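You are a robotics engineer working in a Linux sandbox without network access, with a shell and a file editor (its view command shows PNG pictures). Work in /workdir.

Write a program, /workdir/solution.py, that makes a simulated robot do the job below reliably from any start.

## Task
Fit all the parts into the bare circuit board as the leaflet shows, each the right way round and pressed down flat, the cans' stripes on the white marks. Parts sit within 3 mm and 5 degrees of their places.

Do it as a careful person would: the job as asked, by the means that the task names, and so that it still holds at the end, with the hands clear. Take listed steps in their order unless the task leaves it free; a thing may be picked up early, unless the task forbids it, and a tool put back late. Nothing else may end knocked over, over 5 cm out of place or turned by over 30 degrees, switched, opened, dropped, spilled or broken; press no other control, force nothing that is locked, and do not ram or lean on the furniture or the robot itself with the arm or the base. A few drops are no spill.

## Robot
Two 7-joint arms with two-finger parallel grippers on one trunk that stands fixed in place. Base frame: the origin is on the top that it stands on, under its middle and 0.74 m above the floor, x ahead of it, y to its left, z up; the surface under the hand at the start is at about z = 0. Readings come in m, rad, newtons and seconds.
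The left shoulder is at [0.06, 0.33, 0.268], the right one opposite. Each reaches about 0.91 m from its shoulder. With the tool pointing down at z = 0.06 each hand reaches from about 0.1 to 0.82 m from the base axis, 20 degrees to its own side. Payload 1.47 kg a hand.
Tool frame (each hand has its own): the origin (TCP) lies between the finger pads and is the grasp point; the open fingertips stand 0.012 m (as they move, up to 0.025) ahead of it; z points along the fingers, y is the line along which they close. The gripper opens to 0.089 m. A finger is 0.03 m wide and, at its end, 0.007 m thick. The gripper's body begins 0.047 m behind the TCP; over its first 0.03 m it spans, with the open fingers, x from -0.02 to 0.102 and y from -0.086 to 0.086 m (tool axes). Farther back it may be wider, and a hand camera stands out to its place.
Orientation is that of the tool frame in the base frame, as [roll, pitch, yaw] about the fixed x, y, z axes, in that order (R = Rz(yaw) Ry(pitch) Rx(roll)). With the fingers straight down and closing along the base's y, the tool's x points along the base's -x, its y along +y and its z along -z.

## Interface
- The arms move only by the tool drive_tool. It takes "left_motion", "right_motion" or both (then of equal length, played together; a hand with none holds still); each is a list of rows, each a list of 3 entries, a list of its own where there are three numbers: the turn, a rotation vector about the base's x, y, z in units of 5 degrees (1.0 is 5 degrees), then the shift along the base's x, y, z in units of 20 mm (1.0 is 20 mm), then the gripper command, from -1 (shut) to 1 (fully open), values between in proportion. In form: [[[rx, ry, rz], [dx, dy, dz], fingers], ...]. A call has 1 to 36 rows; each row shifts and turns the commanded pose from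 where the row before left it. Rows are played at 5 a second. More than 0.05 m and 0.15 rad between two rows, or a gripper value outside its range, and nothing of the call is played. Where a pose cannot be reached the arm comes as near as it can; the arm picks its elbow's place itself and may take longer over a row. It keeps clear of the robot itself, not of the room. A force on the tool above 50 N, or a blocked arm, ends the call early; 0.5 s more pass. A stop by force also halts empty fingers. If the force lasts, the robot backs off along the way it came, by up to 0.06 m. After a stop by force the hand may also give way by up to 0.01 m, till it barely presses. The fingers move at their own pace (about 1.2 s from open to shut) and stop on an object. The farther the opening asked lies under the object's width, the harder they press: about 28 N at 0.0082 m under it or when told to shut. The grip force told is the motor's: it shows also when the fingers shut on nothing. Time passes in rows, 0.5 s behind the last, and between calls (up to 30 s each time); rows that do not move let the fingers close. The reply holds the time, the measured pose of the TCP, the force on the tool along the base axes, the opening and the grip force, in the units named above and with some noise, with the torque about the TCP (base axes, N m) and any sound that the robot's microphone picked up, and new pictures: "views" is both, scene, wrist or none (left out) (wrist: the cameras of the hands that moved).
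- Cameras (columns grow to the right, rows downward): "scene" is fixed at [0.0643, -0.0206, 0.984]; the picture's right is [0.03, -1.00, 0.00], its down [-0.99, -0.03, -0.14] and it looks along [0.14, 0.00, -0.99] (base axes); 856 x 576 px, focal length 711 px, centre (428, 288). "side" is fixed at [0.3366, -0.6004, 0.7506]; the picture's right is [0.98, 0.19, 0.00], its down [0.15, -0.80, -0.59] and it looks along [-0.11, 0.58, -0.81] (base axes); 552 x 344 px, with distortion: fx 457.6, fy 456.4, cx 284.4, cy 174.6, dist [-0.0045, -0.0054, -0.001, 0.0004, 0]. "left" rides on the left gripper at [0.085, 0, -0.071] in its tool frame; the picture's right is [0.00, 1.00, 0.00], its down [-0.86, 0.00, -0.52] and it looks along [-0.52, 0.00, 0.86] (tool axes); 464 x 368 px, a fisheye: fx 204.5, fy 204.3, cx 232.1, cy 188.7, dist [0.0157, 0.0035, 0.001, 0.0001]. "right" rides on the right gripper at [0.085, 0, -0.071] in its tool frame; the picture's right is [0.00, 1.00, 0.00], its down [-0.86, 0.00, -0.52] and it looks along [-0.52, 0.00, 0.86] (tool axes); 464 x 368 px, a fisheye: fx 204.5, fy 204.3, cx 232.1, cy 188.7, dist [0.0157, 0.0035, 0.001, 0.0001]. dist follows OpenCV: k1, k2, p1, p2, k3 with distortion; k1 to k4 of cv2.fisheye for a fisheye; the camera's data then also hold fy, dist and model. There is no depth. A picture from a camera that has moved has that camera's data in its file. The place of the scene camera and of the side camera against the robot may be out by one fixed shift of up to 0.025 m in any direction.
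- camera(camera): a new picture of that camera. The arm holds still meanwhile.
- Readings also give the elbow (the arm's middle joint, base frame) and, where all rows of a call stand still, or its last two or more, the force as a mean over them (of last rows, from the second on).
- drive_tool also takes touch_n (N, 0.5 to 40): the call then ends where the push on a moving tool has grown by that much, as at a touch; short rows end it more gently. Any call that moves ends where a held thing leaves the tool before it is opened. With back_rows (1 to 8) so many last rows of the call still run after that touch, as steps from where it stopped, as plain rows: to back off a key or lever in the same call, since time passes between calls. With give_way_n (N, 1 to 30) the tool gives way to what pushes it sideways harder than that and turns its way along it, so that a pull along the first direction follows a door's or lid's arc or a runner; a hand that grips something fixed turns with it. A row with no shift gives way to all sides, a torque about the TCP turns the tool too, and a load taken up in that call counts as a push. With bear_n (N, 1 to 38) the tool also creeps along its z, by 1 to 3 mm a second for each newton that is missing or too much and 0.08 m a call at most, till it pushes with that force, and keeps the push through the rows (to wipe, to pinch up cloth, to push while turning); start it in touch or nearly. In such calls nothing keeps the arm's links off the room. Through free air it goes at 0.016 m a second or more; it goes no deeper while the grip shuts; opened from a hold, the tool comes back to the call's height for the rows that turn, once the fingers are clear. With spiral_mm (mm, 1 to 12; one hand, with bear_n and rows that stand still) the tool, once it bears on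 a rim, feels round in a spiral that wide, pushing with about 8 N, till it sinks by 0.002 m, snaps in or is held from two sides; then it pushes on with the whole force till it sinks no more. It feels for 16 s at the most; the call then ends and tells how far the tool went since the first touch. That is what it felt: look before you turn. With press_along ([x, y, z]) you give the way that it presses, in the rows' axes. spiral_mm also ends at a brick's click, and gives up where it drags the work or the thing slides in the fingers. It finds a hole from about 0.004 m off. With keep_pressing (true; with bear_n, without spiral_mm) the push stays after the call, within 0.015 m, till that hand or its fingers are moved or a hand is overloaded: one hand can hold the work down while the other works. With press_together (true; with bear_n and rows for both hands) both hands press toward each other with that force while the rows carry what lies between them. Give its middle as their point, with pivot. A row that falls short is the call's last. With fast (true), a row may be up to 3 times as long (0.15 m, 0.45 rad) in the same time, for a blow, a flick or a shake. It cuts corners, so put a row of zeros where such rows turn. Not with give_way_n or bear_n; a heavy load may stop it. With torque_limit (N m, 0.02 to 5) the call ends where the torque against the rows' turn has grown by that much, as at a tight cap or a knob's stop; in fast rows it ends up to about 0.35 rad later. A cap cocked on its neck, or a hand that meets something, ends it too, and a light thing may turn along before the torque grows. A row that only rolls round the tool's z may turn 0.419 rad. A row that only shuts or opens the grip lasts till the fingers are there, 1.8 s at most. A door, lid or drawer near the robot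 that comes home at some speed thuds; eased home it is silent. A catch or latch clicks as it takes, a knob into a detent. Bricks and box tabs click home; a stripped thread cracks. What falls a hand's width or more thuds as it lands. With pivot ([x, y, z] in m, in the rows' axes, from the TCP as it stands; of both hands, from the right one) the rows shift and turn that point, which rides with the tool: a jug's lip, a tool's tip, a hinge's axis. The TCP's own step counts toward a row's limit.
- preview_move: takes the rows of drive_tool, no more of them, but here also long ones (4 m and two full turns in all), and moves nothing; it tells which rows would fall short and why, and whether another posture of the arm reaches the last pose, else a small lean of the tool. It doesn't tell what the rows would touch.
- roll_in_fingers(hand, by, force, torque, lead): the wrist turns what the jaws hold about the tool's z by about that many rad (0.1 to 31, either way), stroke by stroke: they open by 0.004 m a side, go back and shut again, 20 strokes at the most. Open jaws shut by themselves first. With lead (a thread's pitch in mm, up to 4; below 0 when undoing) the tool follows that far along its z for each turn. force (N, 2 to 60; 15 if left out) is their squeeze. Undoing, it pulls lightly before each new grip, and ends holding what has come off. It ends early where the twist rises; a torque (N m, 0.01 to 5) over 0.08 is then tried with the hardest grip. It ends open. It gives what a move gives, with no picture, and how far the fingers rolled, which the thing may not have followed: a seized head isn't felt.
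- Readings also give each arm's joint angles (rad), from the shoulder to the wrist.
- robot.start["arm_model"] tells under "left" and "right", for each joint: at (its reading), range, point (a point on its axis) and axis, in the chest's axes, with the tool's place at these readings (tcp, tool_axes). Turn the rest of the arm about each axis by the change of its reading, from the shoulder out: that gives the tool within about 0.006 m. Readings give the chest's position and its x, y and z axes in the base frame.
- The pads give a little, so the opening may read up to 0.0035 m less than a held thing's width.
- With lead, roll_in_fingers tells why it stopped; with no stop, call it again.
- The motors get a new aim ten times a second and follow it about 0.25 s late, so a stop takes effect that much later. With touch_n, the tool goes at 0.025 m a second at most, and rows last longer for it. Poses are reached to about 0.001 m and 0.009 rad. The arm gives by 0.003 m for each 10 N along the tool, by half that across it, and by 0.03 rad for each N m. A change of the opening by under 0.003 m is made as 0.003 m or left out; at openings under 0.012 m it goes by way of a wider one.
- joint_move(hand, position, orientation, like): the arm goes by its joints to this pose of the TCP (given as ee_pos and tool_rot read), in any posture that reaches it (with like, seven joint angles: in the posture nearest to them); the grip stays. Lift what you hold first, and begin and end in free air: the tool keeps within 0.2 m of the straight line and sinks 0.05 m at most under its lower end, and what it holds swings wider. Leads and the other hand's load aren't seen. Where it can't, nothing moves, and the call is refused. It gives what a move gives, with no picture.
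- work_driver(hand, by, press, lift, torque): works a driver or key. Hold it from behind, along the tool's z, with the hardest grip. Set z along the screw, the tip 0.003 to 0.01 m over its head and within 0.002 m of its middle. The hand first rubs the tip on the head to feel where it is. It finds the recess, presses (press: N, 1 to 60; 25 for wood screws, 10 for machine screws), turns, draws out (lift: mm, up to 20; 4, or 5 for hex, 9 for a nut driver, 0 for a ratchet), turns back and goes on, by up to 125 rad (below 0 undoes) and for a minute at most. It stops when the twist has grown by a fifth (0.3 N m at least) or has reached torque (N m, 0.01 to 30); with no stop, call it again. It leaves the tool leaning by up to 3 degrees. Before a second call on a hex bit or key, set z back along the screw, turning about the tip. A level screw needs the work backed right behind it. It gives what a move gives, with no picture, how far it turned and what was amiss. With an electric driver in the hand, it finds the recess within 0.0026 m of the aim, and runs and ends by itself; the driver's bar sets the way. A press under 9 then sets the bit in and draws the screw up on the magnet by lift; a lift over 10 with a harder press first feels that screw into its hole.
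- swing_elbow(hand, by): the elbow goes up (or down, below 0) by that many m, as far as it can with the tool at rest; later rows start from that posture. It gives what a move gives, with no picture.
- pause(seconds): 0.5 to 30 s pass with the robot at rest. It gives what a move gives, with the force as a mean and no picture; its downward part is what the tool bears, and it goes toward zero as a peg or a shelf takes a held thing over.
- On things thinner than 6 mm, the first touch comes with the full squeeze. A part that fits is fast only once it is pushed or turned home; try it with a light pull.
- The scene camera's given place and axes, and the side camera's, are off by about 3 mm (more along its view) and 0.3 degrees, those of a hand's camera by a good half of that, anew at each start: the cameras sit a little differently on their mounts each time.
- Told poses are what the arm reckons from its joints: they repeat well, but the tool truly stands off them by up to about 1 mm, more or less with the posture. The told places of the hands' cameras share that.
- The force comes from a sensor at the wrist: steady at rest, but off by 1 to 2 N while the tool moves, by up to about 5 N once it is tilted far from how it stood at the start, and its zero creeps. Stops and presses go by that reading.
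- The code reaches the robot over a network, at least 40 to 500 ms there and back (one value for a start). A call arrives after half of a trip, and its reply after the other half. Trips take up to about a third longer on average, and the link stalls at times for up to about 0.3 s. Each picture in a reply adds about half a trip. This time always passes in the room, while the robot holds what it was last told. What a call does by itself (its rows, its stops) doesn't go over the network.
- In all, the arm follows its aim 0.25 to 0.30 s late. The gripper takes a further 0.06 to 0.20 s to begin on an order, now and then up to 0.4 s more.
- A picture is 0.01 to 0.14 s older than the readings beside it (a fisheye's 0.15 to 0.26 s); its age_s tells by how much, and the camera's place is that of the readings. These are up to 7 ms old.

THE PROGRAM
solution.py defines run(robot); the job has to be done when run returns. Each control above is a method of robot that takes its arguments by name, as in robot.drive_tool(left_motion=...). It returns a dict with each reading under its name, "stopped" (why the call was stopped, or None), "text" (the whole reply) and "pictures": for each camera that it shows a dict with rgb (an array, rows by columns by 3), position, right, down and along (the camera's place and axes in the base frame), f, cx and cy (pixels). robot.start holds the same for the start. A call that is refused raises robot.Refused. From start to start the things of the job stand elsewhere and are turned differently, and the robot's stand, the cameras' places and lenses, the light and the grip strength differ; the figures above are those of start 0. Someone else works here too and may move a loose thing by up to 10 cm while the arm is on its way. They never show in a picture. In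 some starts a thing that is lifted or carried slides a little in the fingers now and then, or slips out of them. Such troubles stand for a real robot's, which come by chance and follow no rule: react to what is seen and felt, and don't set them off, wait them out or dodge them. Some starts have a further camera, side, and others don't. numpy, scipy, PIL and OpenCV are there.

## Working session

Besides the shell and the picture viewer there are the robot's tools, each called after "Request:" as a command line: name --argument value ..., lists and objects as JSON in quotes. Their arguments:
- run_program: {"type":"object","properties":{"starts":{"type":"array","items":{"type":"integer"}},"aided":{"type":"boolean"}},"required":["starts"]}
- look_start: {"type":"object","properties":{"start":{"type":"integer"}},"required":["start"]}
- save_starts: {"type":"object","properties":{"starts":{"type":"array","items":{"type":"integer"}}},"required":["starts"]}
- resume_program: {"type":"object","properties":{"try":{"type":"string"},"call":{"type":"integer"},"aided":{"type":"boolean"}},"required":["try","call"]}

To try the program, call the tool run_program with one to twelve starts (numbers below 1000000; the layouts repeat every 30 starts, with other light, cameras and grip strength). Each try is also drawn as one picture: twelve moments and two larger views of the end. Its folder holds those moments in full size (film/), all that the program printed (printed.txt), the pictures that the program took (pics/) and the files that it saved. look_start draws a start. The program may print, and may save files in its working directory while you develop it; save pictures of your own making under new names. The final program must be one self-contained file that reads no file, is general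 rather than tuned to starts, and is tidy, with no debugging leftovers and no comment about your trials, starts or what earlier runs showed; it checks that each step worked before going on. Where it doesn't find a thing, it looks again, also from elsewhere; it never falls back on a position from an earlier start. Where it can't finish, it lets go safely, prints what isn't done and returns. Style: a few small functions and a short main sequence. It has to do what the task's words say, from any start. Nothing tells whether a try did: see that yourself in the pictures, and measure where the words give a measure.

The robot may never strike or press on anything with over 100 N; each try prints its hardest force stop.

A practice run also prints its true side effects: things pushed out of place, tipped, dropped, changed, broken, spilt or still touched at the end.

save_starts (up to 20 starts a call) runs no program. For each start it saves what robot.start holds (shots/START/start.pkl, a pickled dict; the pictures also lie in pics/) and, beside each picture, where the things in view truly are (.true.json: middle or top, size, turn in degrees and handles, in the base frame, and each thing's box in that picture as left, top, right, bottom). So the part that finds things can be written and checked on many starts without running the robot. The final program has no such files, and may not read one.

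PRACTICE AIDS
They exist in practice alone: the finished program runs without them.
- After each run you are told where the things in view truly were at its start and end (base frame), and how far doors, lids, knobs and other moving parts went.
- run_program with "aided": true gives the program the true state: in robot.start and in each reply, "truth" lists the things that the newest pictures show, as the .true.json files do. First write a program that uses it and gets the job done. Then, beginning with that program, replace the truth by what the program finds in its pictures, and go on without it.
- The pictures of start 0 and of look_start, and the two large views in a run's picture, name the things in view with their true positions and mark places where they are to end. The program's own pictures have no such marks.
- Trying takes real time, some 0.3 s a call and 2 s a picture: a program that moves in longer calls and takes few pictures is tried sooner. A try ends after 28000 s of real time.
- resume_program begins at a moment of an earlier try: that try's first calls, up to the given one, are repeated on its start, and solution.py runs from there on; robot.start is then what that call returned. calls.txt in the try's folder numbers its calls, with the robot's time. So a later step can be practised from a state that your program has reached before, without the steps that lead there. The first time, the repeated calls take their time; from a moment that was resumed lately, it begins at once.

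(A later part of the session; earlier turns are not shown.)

View /workdir/v/a.png

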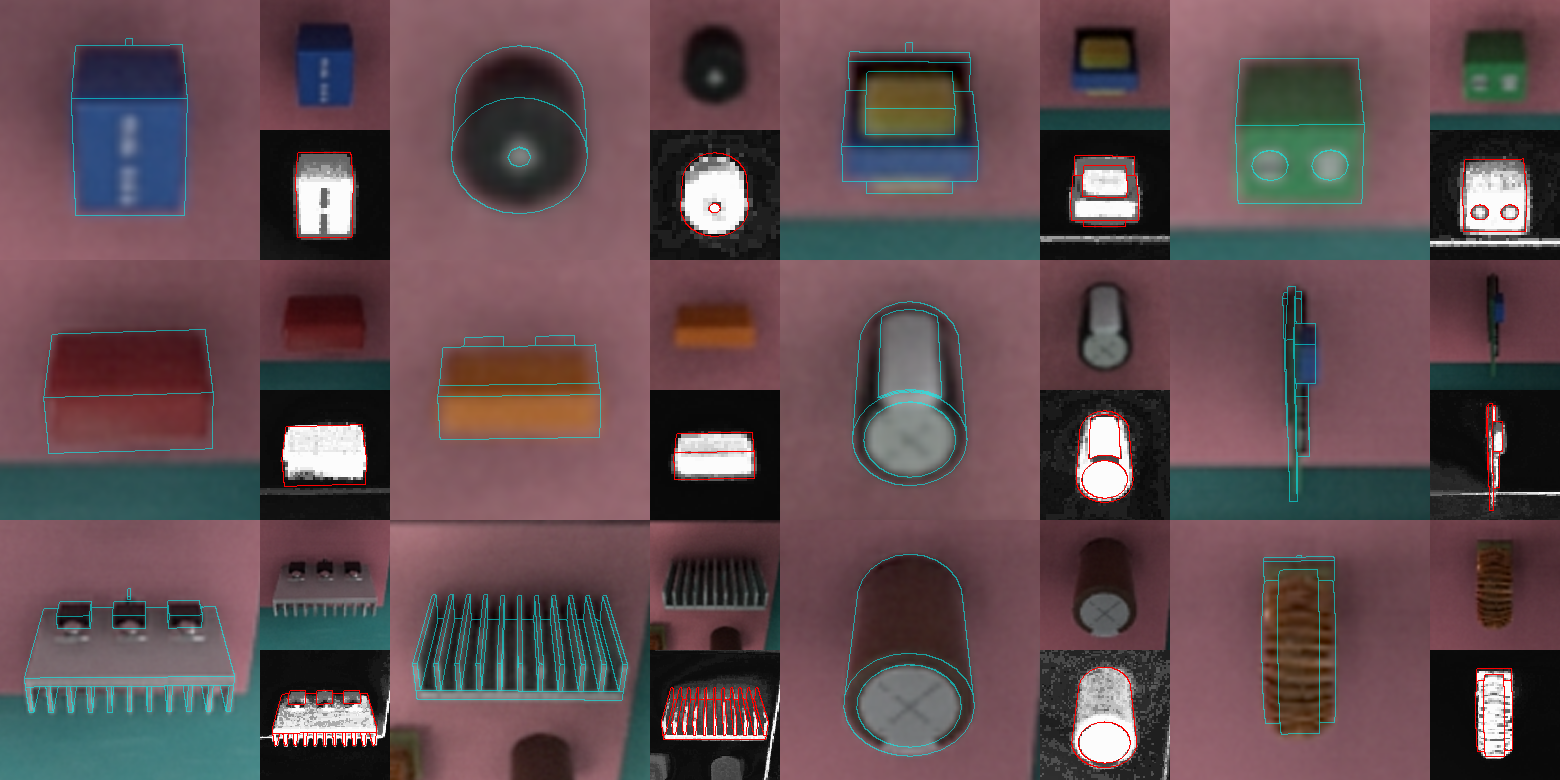

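```bash
cd /workdir && cat build.sh && wc -l src/*.py dev/*.py && cat src/a_kit.py
```

```text
#!/bin/sh
# usage: build.sh [dev files...]
cat src/[a-y]_*.py "$@" > solution.py && python3 -c "import ast;ast.parse(open('solution.py').read())" && wc -l solution.py
   220 src/a_kit.py
   160 src/b_view.py
    89 src/c_board.py
    80 src/d_find.py
   134 src/e_hand.py
    78 src/f_bench.py
    91 src/g_grip.py
    94 src/h_insert.py
    33 src/j_job.py
    27 dev/bd.py
    37 dev/cal1.py
    22 dev/cal2.py
    16 dev/crops.py
    16 dev/e1.py
   108 dev/e10.py
    42 dev/e11.py
    50 dev/e12.py
    17 dev/e13.py
    28 dev/e2.py
    31 dev/e3.py
    17 dev/e4.py
    26 dev/e5.py
     9 dev/e6.py
    22 dev/e7.py
    44 dev/e8.py
    63 dev/e9.py
    27 dev/geo.py
    41 dev/lib0.py
    23 dev/lib1.py
    18 dev/model0.py
    44 dev/t.py
    13 dev/v1.py
    19 dev/v10.py
    11 dev/v11.py
     9 dev/v12.py
    10 dev/v13.py
    16 dev/v14.py
    10 dev/v15.py
    11 dev/v16.py
    20 dev/v2.py
     8 dev/v3.py
    10 dev/v4.py
    23 dev/v5.py
    14 dev/v6.py
    10 dev/v7.py
    10 dev/v8.py
    15 dev/v9.py
    64 dev/z0.py
     5 dev/z1.py
  1985 total
"""Fit the parts into the circuit board in the leaflet's order, guided by the hand cameras.

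Lengths are in metres, except in the drawings of the kit, which are in millimetres. A part's
frame has x to its right, y to its back and z up, from the middle of its pins on its underside;
the board's frame has the same axes, from the middle of its top.
"""
import copy
import functools
import itertools
from collections import namedtuple

import cv2
import numpy as np
from scipy.ndimage import gaussian_filter
from scipy.optimize import least_squares
from scipy.spatial import ConvexHull
from scipy.spatial.transform import Rotation

MM = 0.001
X, Y, Z = np.eye(3)
HUB = np.array([0.27, 0, 0.13])  # a place for the tool in easy reach of both hands, and above all parts


# ---------------------------------------------------------------- poses

def pose(place=(0, 0, 0), axes=np.eye(3)):
    matrix = np.eye(4)
    matrix[:3, :3], matrix[:3, 3] = axes, place
    return matrix


def turn(axis, degrees):
    return Rotation.from_rotvec(np.radians(degrees) * np.asarray(axis)).as_matrix()


def turn_between(start, end):
    return Rotation.from_matrix(end[:3, :3] @ start[:3, :3].T).as_rotvec()


def nudged(frame, step, about=None):
    """The frame shifted by step[:3] and turned by step[3:] about a point, by default its origin."""
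    about = frame[:3, 3] if about is None else about
    axes = Rotation.from_rotvec(step[3:]).as_matrix()
    return pose(about + step[:3] - axes @ about, axes) @ frame


def carried(frame, points):
    return np.asarray(points) @ frame[:3, :3].T + frame[:3, 3]


def unit(vectors):
    return vectors / np.linalg.norm(vectors, axis=-1, keepdims=True)


def tilt(frame):
    """The angle of a frame's z axis from the vertical, in degrees."""
    return np.degrees(np.arccos(np.clip(frame[2, 2], -1, 1)))


inverse = np.linalg.inv


# ---------------------------------------------------------------- the kit

Solid = namedtuple("Solid", "material normals offsets faces corners")
MATERIALS = dict(black=(36, 36, 39), metal=(175, 177, 182), blue=(32, 80, 155), yellow=(185, 175, 62),
                 green=(45, 115, 72), red=(150, 42, 48), orange=(175, 92, 33), brown=(88, 64, 58),
                 copper=(122, 72, 37), tan=(140, 128, 80))
SIGHTS = np.array([turn(Z, 137.5 * n) @ turn(Y, np.degrees(np.arccos(z))) @ Z
                   for n, z in enumerate(np.linspace(-0.995, 0.995, 200))])
PIN = 6 * MM


def prism(material, outline, low, high, axis=2):
    """A convex solid: an anticlockwise outline drawn out along an axis. Round sides are one face."""
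    outline = np.array(outline, float)
    count = len(outline)
    sides = unit((np.roll(outline, -1, 0) - outline) @ [[0, -1], [1, 0]])
    normals = np.vstack([np.c_[sides, np.zeros(count)], -Z, Z])
    offsets = np.r_[(sides * outline).sum(1), -low, high]
    faces = np.r_[np.arange(count) * (count == 4), 4, 5]
    corners = np.array([(*point, height) for point in outline for height in (low, high)])
    return Solid(material, np.roll(normals, axis + 1, 1), offsets * MM, faces, np.roll(corners, axis + 1, 1) * MM)


def box(material, x, y, z):
    """A box; each side is given as a range, or as a width about the middle."""
    (x0, x1), (y0, y1) = (side if isinstance(side, tuple) else (-side / 2, side / 2) for side in (x, y))
    return prism(material, [(x0, y0), (x1, y0), (x1, y1), (x0, y1)], *z)


def arc(radius, degrees=range(0, 360, 15), middle=(0, 0)):
    return middle + radius * np.c_[np.cos(np.radians(degrees)), np.sin(np.radians(degrees))]


def can(material, radius, height):
    return [prism(material, arc(radius), 0, height),
            prism("metal", arc(0.8 * radius), height - 1, height + 0.1),
            prism("metal", arc(radius + 0.2, range(-122, -57, 16)), 0.11 * height, height - 0.3)]


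def hull(corners):
    planes = np.unique(ConvexHull(corners).equations.round(6), axis=0)
    return Solid(None, planes[:, :3], -planes[:, 3], np.zeros(len(planes), int), corners)


def gaps(points, things):
    """For each point: how far it lies outside the nearest of some things, each a convex solid and its pose."""
    return np.min([(carried(inverse(frame), points) @ solid.normals.T - solid.offsets).max(-1)
                   for solid, frame in things], axis=0)


def cast(solids, frame, origin, rays):
    """For each ray: the face that it meets first (6 numbers a solid, -1 for none) and its distance."""
    local = inverse(frame)
    origin, rays = carried(local, origin), (rays.reshape(-1, 3) @ local[:3, :3].T).astype(np.float32)
    face, depth = np.full(len(rays), -1), np.full(len(rays), np.inf, np.float32)
    for number, solid in enumerate(solids):
        slope = solid.normals.astype(np.float32) @ rays.T + 1e-9
        distance = (solid.offsets - solid.normals @ origin).astype(np.float32)[:, None] / slope
        entries = np.where(slope < 0, distance, 0)
        entry = entries.max(0)
        hit = np.flatnonzero((entry < np.where(slope > 0, distance, np.inf).min(0)) & (entry < depth) & (entry > 0))
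        face[hit], depth[hit] = 6 * number + solid.faces[entries[:, hit].argmax(0)], entry[hit]
    return face, depth


def facing_grid(middle, ahead, radius, step):
    """A square of points across a line of sight, set askew so that no edge runs along its rows."""
    across = turn(ahead, 27) @ unit(np.cross(ahead, np.eye(3)[np.abs(ahead).argmin()]))
    axes = np.array([across, np.cross(ahead, across)])
    ticks = np.arange(-radius, radius + step, step)
    return middle + np.dstack(np.meshgrid(ticks, ticks)) @ axes, axes


class Kind:
    """A kind of part: its body, its pins, and how far above its underside the fingertips go."""

    def __init__(self, name, body, pins, tip, pin_width=1.0, rolls=False):
        self.name, self.body, self.tip, self.rolls = name, body, tip * MM, rolls
        self.pins = np.array([(x, y, 0) for x, y in pins]) * MM
        self.whole = body + [box("metal", (x - pin_width / 2, x + pin_width / 2), (y - 0.5, y + 0.5), (-PIN / MM, 0))
                             for x, y in pins]
        self.materials = sorted({solid.material for solid in body})
        self.hull = hull(np.vstack([solid.corners for solid in body]))
        self.low, self.high = self.hull.corners.min(0), self.hull.corners.max(0)
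        self.size, self.middle = self.high - self.low, (self.high + self.low) / 2
        self.radius = np.linalg.norm(self.hull.corners - self.middle, axis=1).max()

    def looks(self):
        """For each of the SIGHTS: evenly spread points of the body that show, their materials, and each one's area."""
        step = self.radius / 11
        materials = np.array([self.materials.index(solid.material) for solid in self.body] + [-1])
        points, shown = [], []
        for sight in SIGHTS:
            eye = self.middle + 0.15 * sight
            rays = unit(facing_grid(self.middle, -sight, self.radius, step)[0].reshape(-1, 3) - eye)
            face, depth = cast(self.body, pose(), eye, rays)
            order = np.argsort(depth)
            points.append(eye + rays[order] * np.minimum(depth[order], 0.15 + self.radius)[:, None])
            shown.append(materials[face[order] // 6])
        count = (np.array(shown) >= 0).sum(1).max()
        return np.array(points, np.float32)[:, :count], np.array(shown)[:, :count], (step / MM) ** 2


RELAY = Kind("relay", [box("blue", 19, 15.4, (0, 15.5))], [(-6, 6), (7, 0), (-6, -6)], 3)
BUZZER = Kind("buzzer", [prism("black", arc(6), 0, 9.5), prism("metal", arc(1, range(0, 360, 45)), 9, 9.6)],
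              [(-3.8, 0), (3.8, 0)], 2, rolls=True)
SMALL_TRANSFORMER = Kind("small transformer", [
    box("black", 18, 16, (0, 3)), box("blue", 19, 6, (3, 18)), box("yellow", 12.5, 14.5, (4.5, 15))],
    [(0, 6), (-6, -6), (6, -6)], 4)
TERMINAL = Kind("terminal", [box("green", 16, 12, (0, 17))]
                + [prism("metal", arc(2.3, range(0, 360, 30), (x, 0)), 16, 17.1) for x in (-3.8, 3.8)],
                [(-3.8, 0), (3.8, 0)], 4)
FILM = Kind("film capacitor", [box("red", 25.6, 10.4, (0, 19.6))], [(-11, 0), (11, 0)], 5)
FUSE = Kind("fuse", [box("orange", 19, 5, (0, 10)), box("orange", 19, 6, (10, 12.5))],
            [(-4.6, 0), (4.6, 0)], 2, pin_width=5)
BLACK_CAN = Kind("black can", can("black", 8, 26), [(0, 3.75), (0, -3.75)], 10, rolls=True)
CARD = Kind("control card", [
    box("green", 40, 1.6, (3.5, 28)), box("black", 34, 4, (0, 3.5)),
    box("black", (-14, 2), (-3.5, -0.8), (12, 20)), box("blue", (7.5, 16.5), (-5, -0.8), (14.5, 23.5))],
    [(-15, 0), (-10, 0), (15, 0)], 16)
HEAT_SINK = Kind("heat sink", [box("metal", 56, (-3.5, -0.5), (0, 38))]
                 + [box("metal", (x - 0.6, x + 0.6), (-0.5, 8.5), (0, 38)) for x in np.linspace(-27.4, 27.4, 11)]
                 + [box("black", (x - 5, x + 5), (-8, -3.5), (4, 13)) for x in (-17, 0, 17)],
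                 [(-24, 0), (24, 0), (0, -7)], 22)
BROWN_CAN = Kind("brown can", can("brown", 12.5, 40), [(0, 5), (0, -5)], 22, rolls=True)
INDUCTOR = Kind("inductor", [box("tan", 16, 26, (0, 2))]
                + [prism("copper", arc(r, middle=(0, 19.5)), -x, x, axis=0) for r, x in ((17.6, 4), (15.3, 7.2))],
                [(0, 10), (0, -10)], 15)
LARGE_TRANSFORMER = Kind("large transformer", [
    box("black", 36, 38, (0, 4)), box("yellow", 42, 15, (1.5, 42)), box("yellow", 29, 33, (10, 34)),
    box("black", 33, 35, (34, 35.5)), box("metal", 32, 9, (41, 42.1))],
    [(-10, 16), (10, 16), (-15, -16), (-5, -16), (5, -16), (15, -16)], 18)

Site = namedtuple("Site", "name kind x y z")
LEAFLET = [
    Site("K1", RELAY, 82, -38, 0), Site("BZ", BUZZER, -26, -28, 0),
    Site("T2", SMALL_TRANSFORMER, -52, -38, 0), Site("J1", TERMINAL, -84, -38, 0),
    Site("C5", FILM, 46, -19, 0), Site("C6", FILM, 46, -42, 0),
    Site("F1", FUSE, -84, 34, 8), Site("F2", FUSE, -84, 8, 8),
    Site("C1", BLACK_CAN, -52, 40, 0), Site("C2", BLACK_CAN, -52, 16, 0), Site("C3", BLACK_CAN, -52, -8, 0),
    Site("U1", CARD, 4, -42, 0),
    Site("Q1", HEAT_SINK, -4, 44, 0), Site("Q2", HEAT_SINK, 64, 44, 0),
    Site("C4", BROWN_CAN, 46, 10, 0), Site("L1", INDUCTOR, 84, 4, 0),
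    Site("T1", LARGE_TRANSFORMER, -4, 3, 0)]
MAT_TOP, BOARD_TOP = 14 * MM, 19.6 * MM
BOARD_SIZE = (200 * MM, 110 * MM)
HOLDER = ([box(None, 242, 146, (-20, 0))]
          + [box(None, (x - 9, x + 9), (y - 4, y + 4), (0, 6)) for x in (-106, 106) for y in (-22, 24)]
          + [box(None, (-96, -72), (y - 4, y + 4), (0, 8)) for y in (8, 34)])


def seat(site):
    """A site's pose on the board."""
    return pose(np.array([site.x, site.y, site.z]) * MM)


PADS = np.vstack([carried(seat(site), site.kind.pins) for site in LEAFLET if not site.z])
```

```bash
cd /workdir && cat src/b_view.py src/c_board.py src/d_find.py
```

```text
# ---------------------------------------------------------------- pictures

def blur(image, sigma):
    return cv2.GaussianBlur(image.astype(np.float32), (0, 0), sigma)


def colour_bins(rgb):
    return (np.log1p(np.clip(rgb, 0, 255) / 12) * 15.4).astype(int) @ [48 * 48, 48, 1]


def colour_density(colours):
    counts = np.bincount(colour_bins(colours).ravel(), minlength=48 ** 3).reshape(48, 48, 48)
    return gaussian_filter((counts / counts.sum()).astype(np.float32), 1.0).ravel()


def material_density(material, ground):
    """The colours that a material takes on in light and shade, with gloss, and blurred into its ground."""
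    lit = np.geomspace(0.3, 1.5, 24)[:, None] * MATERIALS[material]
    cast_on = [lit * tint for tint in (1, (1.05, 1, 0.95), (0.95, 1, 1.05), (ground / ground.mean()) ** 0.6)]
    return colour_density(np.array([(colours + gloss) * (1 - mix) + mix * ground
                                    for colours in cast_on for gloss in (-4, 5) for mix in (0, 0.02, 0.1, 0.2)]))


class View:
    """A picture of a fisheye hand camera; mount corrects the camera's told pose in its own axes."""

    def __init__(self, picture, mount):
        self.rgb, self.dist = picture["rgb"].astype(np.float32), np.r_[1, picture["dist"]][::-1]
        self.focus, self.centre = np.array([picture["f"], picture["fy"]]), np.array([picture["cx"], picture["cy"]])
        axes = Rotation.from_matrix(np.column_stack([picture["right"], picture["down"], picture["along"]]))
        self.told = pose(picture["position"], axes.as_matrix())
        self.remount(mount)
        self.open = np.zeros(self.rgb.shape[:2], np.uint8)
        cv2.circle(self.open[1:-1], self.centre.astype(int), int(0.47 * self.rgb.shape[1]), 1, -1)

    def remount(self, mount):
        frame = self.told @ nudged(pose(), mount)
        self.place, self.axes = frame[:3, 3], frame[:3, :3]
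        return self

    def pixels(self, points):
        local = (points - self.place) @ self.axes
        aside = np.hypot(local[..., :1], local[..., 1:2]) + 1e-12
        angle = np.arctan2(aside, local[..., 2:])
        return self.centre + self.focus * local[..., :2] * angle * np.polyval(self.dist, angle ** 2) / aside

    def cells(self, points):
        columns, rows = np.moveaxis(self.pixels(points).round().astype(int), -1, 0)
        return rows.clip(0, self.open.shape[0] - 1), columns.clip(0, self.open.shape[1] - 1)

    def sample(self, points):
        """The colours seen at a grid of points."""
        return cv2.remap(self.rgb, self.pixels(points).astype(np.float32), None, cv2.INTER_CUBIC)

    def covers(self, points):
        return self.open[self.cells(points)] > 0

    def without(self, things):
        """This view with known things, each a convex solid and its pose, masked out."""
        view = copy.copy(self)
        view.open = self.open.copy()
        for solid, frame in things:
            outline = cv2.convexHull(self.pixels(carried(frame, solid.corners)).round().astype(np.int32))
            cv2.fillConvexPoly(view.open, outline, 0)
        return view

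    def weighed(self, kind, spot=None):
        """This view with its evidence: per material of a part and pixel, how much likelier the colour is on it
        than on the ground around a spot, or anywhere. A last layer is empty."""
        ground = self.open > 0
        if spot is not None:
            inner = 1.3 * self.focus[0] * kind.radius / np.linalg.norm(spot - self.place)
            away = np.hypot(*(np.indices(ground.shape).T - self.pixels(spot)[::-1]).T)
            ground &= (away > inner) & (away < inner + 30)
        ground = np.vstack([self.rgb[ground][::3], [90, 90, 90]])
        own = [material_density(material, np.median(ground, 0) + 1) for material in kind.materials]
        rival = colour_density(np.multiply.outer([1, 0.8, 0.6], ground)) + 0.05 * sum(own) + 1e-4
        bins, view = colour_bins(self.rgb), copy.copy(self)
        layers = [np.log(np.minimum(0.15 + (density + 5e-5) / rival, 7))[bins] * self.open for density in own]
        view.evidence = np.array(layers + [0 * layers[0]])
        return view


def agreement(kind, frames, views):
    """For each pose of a part: how well the views show its materials there, in about square millimetres."""
    points, materials, area = kind.looks
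    axes, places = frames[:, :3, :3], frames[:, :3, 3]
    total = 0
    for view in views:
        eyes = np.einsum("nji,nj->ni", axes, view.place - places) - kind.middle
        sight = (eyes @ SIGHTS.T).argmax(1)
        rows, columns = view.cells(points[sight] @ axes.transpose(0, 2, 1) + places[:, None])
        total += view.evidence[materials[sight], rows, columns].sum(1)
    return total * area / len(views)


def drawing(solids, frame, view, points):
    """The picture at a grid of points, the same with each face of a part evenly shaded, the faces, and their depths."""
    seen, shown = view.sample(points), view.covers(points)
    face, depth = (layer.reshape(shown.shape) for layer in cast(solids, frame, view.place, unit(points - view.place)))
    drawn = np.zeros_like(seen)
    for number in np.unique(face):
        mask = (face == number) & shown
        shade = blur(seen * mask[..., None], 4) / (blur(mask, 4)[..., None] + 1e-6)
        drawn += blur(face == number, 1.5)[..., None] * shade
    return seen, drawn, face, depth


def edge_equations(kind, frame, view):
    """Normal equations for the step of a part's pose that lays its drawn edges on the picture's."""
    step, middle = 0.35 * MM, carried(frame, kind.middle)
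    ahead = unit(middle - view.place)
    points, axes = facing_grid(middle, ahead, kind.radius + 3 * MM, step)
    seen, drawn, face, depth = drawing(kind.body, frame, view, points)
    depth = cv2.erode(np.minimum(depth, 9), np.ones((5, 5)))
    edges = blur(cv2.Laplacian(face.astype(np.float32), -1) != 0, 1) > 0.05
    use = edges & (depth < 9) & (blur(view.covers(points), 1.5) > 0.98)
    slope = np.stack(np.gradient(drawn, step, axis=(1, 0)), -1)[use] @ axes
    ray, error = unit(points[use] - view.place)[:, None], (drawn - seen)[use]
    slope -= (slope * ray).sum(-1, keepdims=True) / (ray @ ahead)[..., None] * ahead
    arm = view.place + ray * depth[use][:, None, None] - middle
    weight = 1 / np.sqrt(150 + (error ** 2).mean(-1, keepdims=True)) / 5
    rows = (np.concatenate([slope, np.cross(arm, slope)], -1) * weight[..., None]).reshape(-1, 6)
    return rows.T @ rows, rows.T @ (error * weight).ravel()


def in_units(spread):
    """A pose's doubt, given along (mm) and about (degrees) the base axes, in metres and radians."""
    return np.array(spread) * np.repeat([MM, np.radians(1)], 3)


def refine(kind, frame, views, spread):
    """A part's pose fitted to its edges in the views."""
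    prior, total = np.diag(in_units(spread) ** -2), np.zeros(6)
    for _ in range(14):
        matrices, sides = zip(*(edge_equations(kind, frame, view) for view in views))
        step = 1.3 * np.linalg.solve(sum(matrices) + prior, sum(sides) - prior @ total)
        frame, total = nudged(frame, step, carried(frame, kind.middle)), total + step
        if np.linalg.norm(step[:3]) + np.linalg.norm(step[3:]) * kind.radius < 0.03 * MM:
            break
    return frame


def climb(kind, frames, views, spread, keep):
    """The most agreeing of some poses, each bettered by ever smaller random steps; best first, with their scores."""
    random = np.random.default_rng(0)
    frames = frames[np.argsort(-agreement(kind, frames, views))[:keep]]
    for scale in np.geomspace(1, 0.15, 10):
        steps = scale * in_units(spread) * random.normal(size=(len(frames), 24, 6))
        steps[:, 0] = 0
        axes = Rotation.from_rotvec(steps[..., 3:].reshape(-1, 3)).as_matrix().reshape(-1, 24, 3, 3)
        trials = np.repeat(frames[:, None], 24, 1)
        trials[..., :3, :3] = axes @ trials[..., :3, :3]
        trials[..., :3, 3] += steps[..., :3] + (frames[:, None] - trials)[..., :3, :3] @ kind.middle
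        scores = agreement(kind, trials.reshape(-1, 4, 4), views).reshape(-1, 24)
        frames = trials[np.arange(len(frames)), scores.argmax(1)]
    order = np.argsort(-scores.max(1))
    return frames[order], scores.max(1)[order]


# ---------------------------------------------------------------- the board

def level_grid(middle, radius, step):
    ticks = np.arange(-round(radius / step), round(radius / step) + 1) * step
    return middle + np.dstack(np.meshgrid(ticks, ticks)) @ np.array([X, Y])


def peak(scores):
    """The best score of a map, and its (column, row) from the map's middle, to a part of a cell."""
    row, column = np.unravel_index(scores.argmax(), scores.shape)
    place = np.array([column, row], float)
    for axis, (line, at) in enumerate([(scores[row], column), (scores[:, column], row)]):
        if 0 < at < len(line) - 1:
            before, top, after = line[at - 1:at + 2]
            place[axis] += (before - after) / (2 * (before - 2 * top + after) - 1e-9)
    return scores.max(), place - (np.array(scores.shape[::-1]) - 1) / 2


def seen_pads(view, board, reach):
    """The solder pads that show within reach of where they should be, and their pixels."""
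    step = 0.2 * MM
    radius = np.linalg.norm(level_grid(0, 2.4 * MM, step), axis=-1)
    ring = blur((radius > 1 * MM) & (radius < 2.1 * MM), 1.5)
    found, pixels = [], []
    for pad in PADS:
        patch = carried(board, level_grid(pad, 2.4 * MM + reach, step))
        if view.covers(patch).all():
            score, place = peak(cv2.matchTemplate(view.sample(patch)[..., 0].copy(), ring, cv2.TM_CCOEFF_NORMED))
            if score > 0.6 and np.abs(place).max() * step < reach - step:
                found.append(pad)
                pixels.append(view.pixels(carried(board, pad + np.r_[place * step, 0])))
    return np.reshape(found, (-1, 3)), np.reshape(pixels, (-1, 2))


def fit_board(views, board, mount, reaches, doubt):
    """The board's pose and the camera's mount from the pads in the views, and how many pads agree.

    doubt scales how far the mount may change: 1 to calibrate, near 0 to keep it."""
    spread = doubt * np.repeat([4 * MM, np.radians(0.4)], 3)
    start, step = board, np.r_[np.zeros(6), mount]
    for reach in reaches:
        seen = [seen_pads(view.remount(step[6:]), board, reach) for view in views]

        def errors(step):
            frame = nudged(start, step[:6])
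            misses = [(view.remount(step[6:]).pixels(carried(frame, points)) - pixels).ravel()
                      for view, (points, pixels) in zip(views, seen)]
            level = np.r_[(frame[2, 3] - BOARD_TOP) / MM, frame[:2, 2] / 0.01]
            return np.concatenate([0.3 * (step[6:] - mount) / spread, 0.3 * level, *misses])

        fit = least_squares(errors, step, loss="cauchy", f_scale=0.5, x_scale=MM)
        step, board = fit.x, nudged(start, fit.x[:6])
    return board, step[6:], int((np.abs(errors(step)[9:]).reshape(-1, 2).max(1) < 0.6).sum())


def patches(views, height, test):
    """The pose and sides of each level patch at a height whose colour passes a test in all near views."""
    step = 1.5 * MM
    points = level_grid(HUB * [1, 1, 0] + height * Z, 0.54, step)
    shown, failed = np.zeros((2, *points.shape[:2]), bool)
    for view in views:
        near = view.covers(points) & (np.linalg.norm((points - view.place)[..., :2], axis=-1) < 0.22)
        shown |= near
        failed |= near & ~test(*np.moveaxis(view.sample(points), -1, 0))
    mask = (blur(shown & ~failed, 1.5) > 0.4).astype(np.uint8)
    for outline in cv2.findContours(mask, cv2.RETR_EXTERNAL, cv2.CHAIN_APPROX_SIMPLE)[0]:
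        centre, sides, angle = cv2.minAreaRect(outline)
        axes = turn(Z, angle + 90 * (sides[0] < sides[1]))
        yield pose(points[0, 0] + np.r_[centre, 0] * step, axes), np.sort(sides)[::-1] * step


def find_board(view):
    """The bare board's pose, from its green face and its pads; None if it doesn't show."""
    for frame, sides in patches([view], BOARD_TOP, lambda r, g, b: (g > 1.2 * b) & (g > 1.5 * r)):
        if np.abs(sides - BOARD_SIZE).max() < 12 * MM:
            fits = [fit_board([view], frame @ pose(axes=turn(Z, half)), np.zeros(6), (4 * MM, 2 * MM), 0.01)
                    for half in (0, 180)]
            board, _, count = max(fits, key=lambda fit: fit[2])
            if count >= 10:
                return board
    return None


def find_mats(views):
    return [(box(None, *sides / MM, (-MAT_TOP / MM, 0)), frame)
            for frame, sides in patches(views, MAT_TOP, lambda r, g, b: (r > 1.25 * g) & (b > 0.95 * g))
            if sides.min() > 0.08]


# ---------------------------------------------------------------- finding parts

def views_of(kind, spot, views):
    """The nearest views that show a spot, weighed for a part there."""
    away = {view: np.linalg.norm(view.place - spot) for view in views if view.covers(spot)}
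    near = [view for view in sorted(away, key=away.get)[:4] if away[view] < 1.35 * min(away.values())]
    return [view.weighed(kind, spot) for view in near]


def likely_spots(kind, views, points, allowed, count):
    """The points of a level grid around which the views show most of a kind's materials."""
    total, weights = 0, 1e-9
    for view in views:
        cells = view.cells(points)
        weight = view.open[cells] / np.linalg.norm(points - view.place, axis=-1) ** 4
        total, weights = total + weight * view.weighed(kind).evidence.max(0)[cells], weights + weight
    size = kind.radius / np.linalg.norm(points[0, 1] - points[0, 0])
    total = blur(total / weights * allowed, 0.4 * size)
    tops = (total == cv2.dilate(total, np.ones((int(size) * 2 + 1,) * 2))) & (total > 0.1)
    return points[tops][np.argsort(-total[tops])[:count]]


def placings(kind, rests, place, reach):
    """A part in each of its rests and all directions, with its middle over or near a place on the ground."""
    ticks = (-reach, 0, reach)
    frames = [pose(axes=turn(Z, yaw)) @ rest for rest in rests for yaw in range(0, 360, 15)]
    frames = np.array([pose(place - carried(frame, kind.middle) * [1, 1, 0]) @ frame for frame in frames])
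    return np.vstack([pose([x, y, 0]) @ frames for x in ticks for y in ticks])


def showing(kind, score):
    """A score as a share of what a part gets that shows clearly."""
    _, materials, area = kind.looks
    return score / (1.9 * area * (materials >= 0).sum(1).mean())


def facing_like(board, kind, frame, views):
    """A standing part turned to face as the board does, unless the views show that it doesn't."""
    angle = np.degrees(turn_between(frame, board)[2])
    angle = angle if kind is BUZZER else 180 * round(angle / 180)
    turned = nudged(frame, np.r_[0, 0, 0, np.radians(angle) * Z], carried(frame, kind.middle))
    scores = showing(kind, agreement(kind, np.array([frame, turned]), views))
    return turned if scores[1] > scores[0] - 0.08 else frame


def find_standing(kind, views, mats, board):
    """The pose of a part that stands in a mat; None if none shows."""
    points = level_grid(HUB * [1, 1, 0] + (MAT_TOP + 0.7 * kind.size[2]) * Z, 0.54, 3 * MM)
    on_mat = gaps(points * [1, 1, 0] + MAT_TOP * Z, mats) < 5 * MM
    best, found = 0.15, None
    for spot in likely_spots(kind, views, points, on_mat, 4):
        near = views_of(kind, spot, views)
        if near:
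            guesses = placings(kind, [pose()], spot * [1, 1, 0] + MAT_TOP * Z, 0.25 * kind.radius)
            frames, scores = climb(kind, guesses, near, (2, 2, 0, 0, 0, 8), 6)
            if showing(kind, scores[0]) > best:
                best, found = showing(kind, scores[0]), facing_like(board, kind, frames[0], near)
    return found


def confirm_standing(kind, seen, view, board):
    """The exact pose of a part that was seen in a mat, from a close view; None if it isn't there."""
    middle = carried(seen, kind.middle)
    views = [view.weighed(kind, middle)]
    guesses = placings(kind, [pose()], middle * [1, 1, 0] + MAT_TOP * Z, 2 * MM)
    frames, scores = climb(kind, guesses, views, (1.5, 1.5, 0, 0, 0, 6), 6)
    if showing(kind, scores[0]) < 0.15:
        return None
    frame = facing_like(board, kind, frames[0], views)
    return refine(kind, frame, views, (2, 2, 0.01, 0.01, 0.01, 0.01 if kind is BUZZER else 10))


def roll_of_can(kind, frame, view):
    """The pose of a can in the fingers, which may have rolled and slid down in them."""
    views = [view.weighed(kind, carried(frame, kind.middle))]
    guesses = [frame @ pose(-slide * MM * Z, turn(Z, roll)) for slide in range(-1, 9) for roll in range(-60, 61, 4)]
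    frames, _ = climb(kind, np.array(guesses), views, (0, 0, 1, 0, 0, 3), 4)
    return refine(kind, frames[0], views, (0.3, 0.3, 3, 0.1, 0.1, 10))
```

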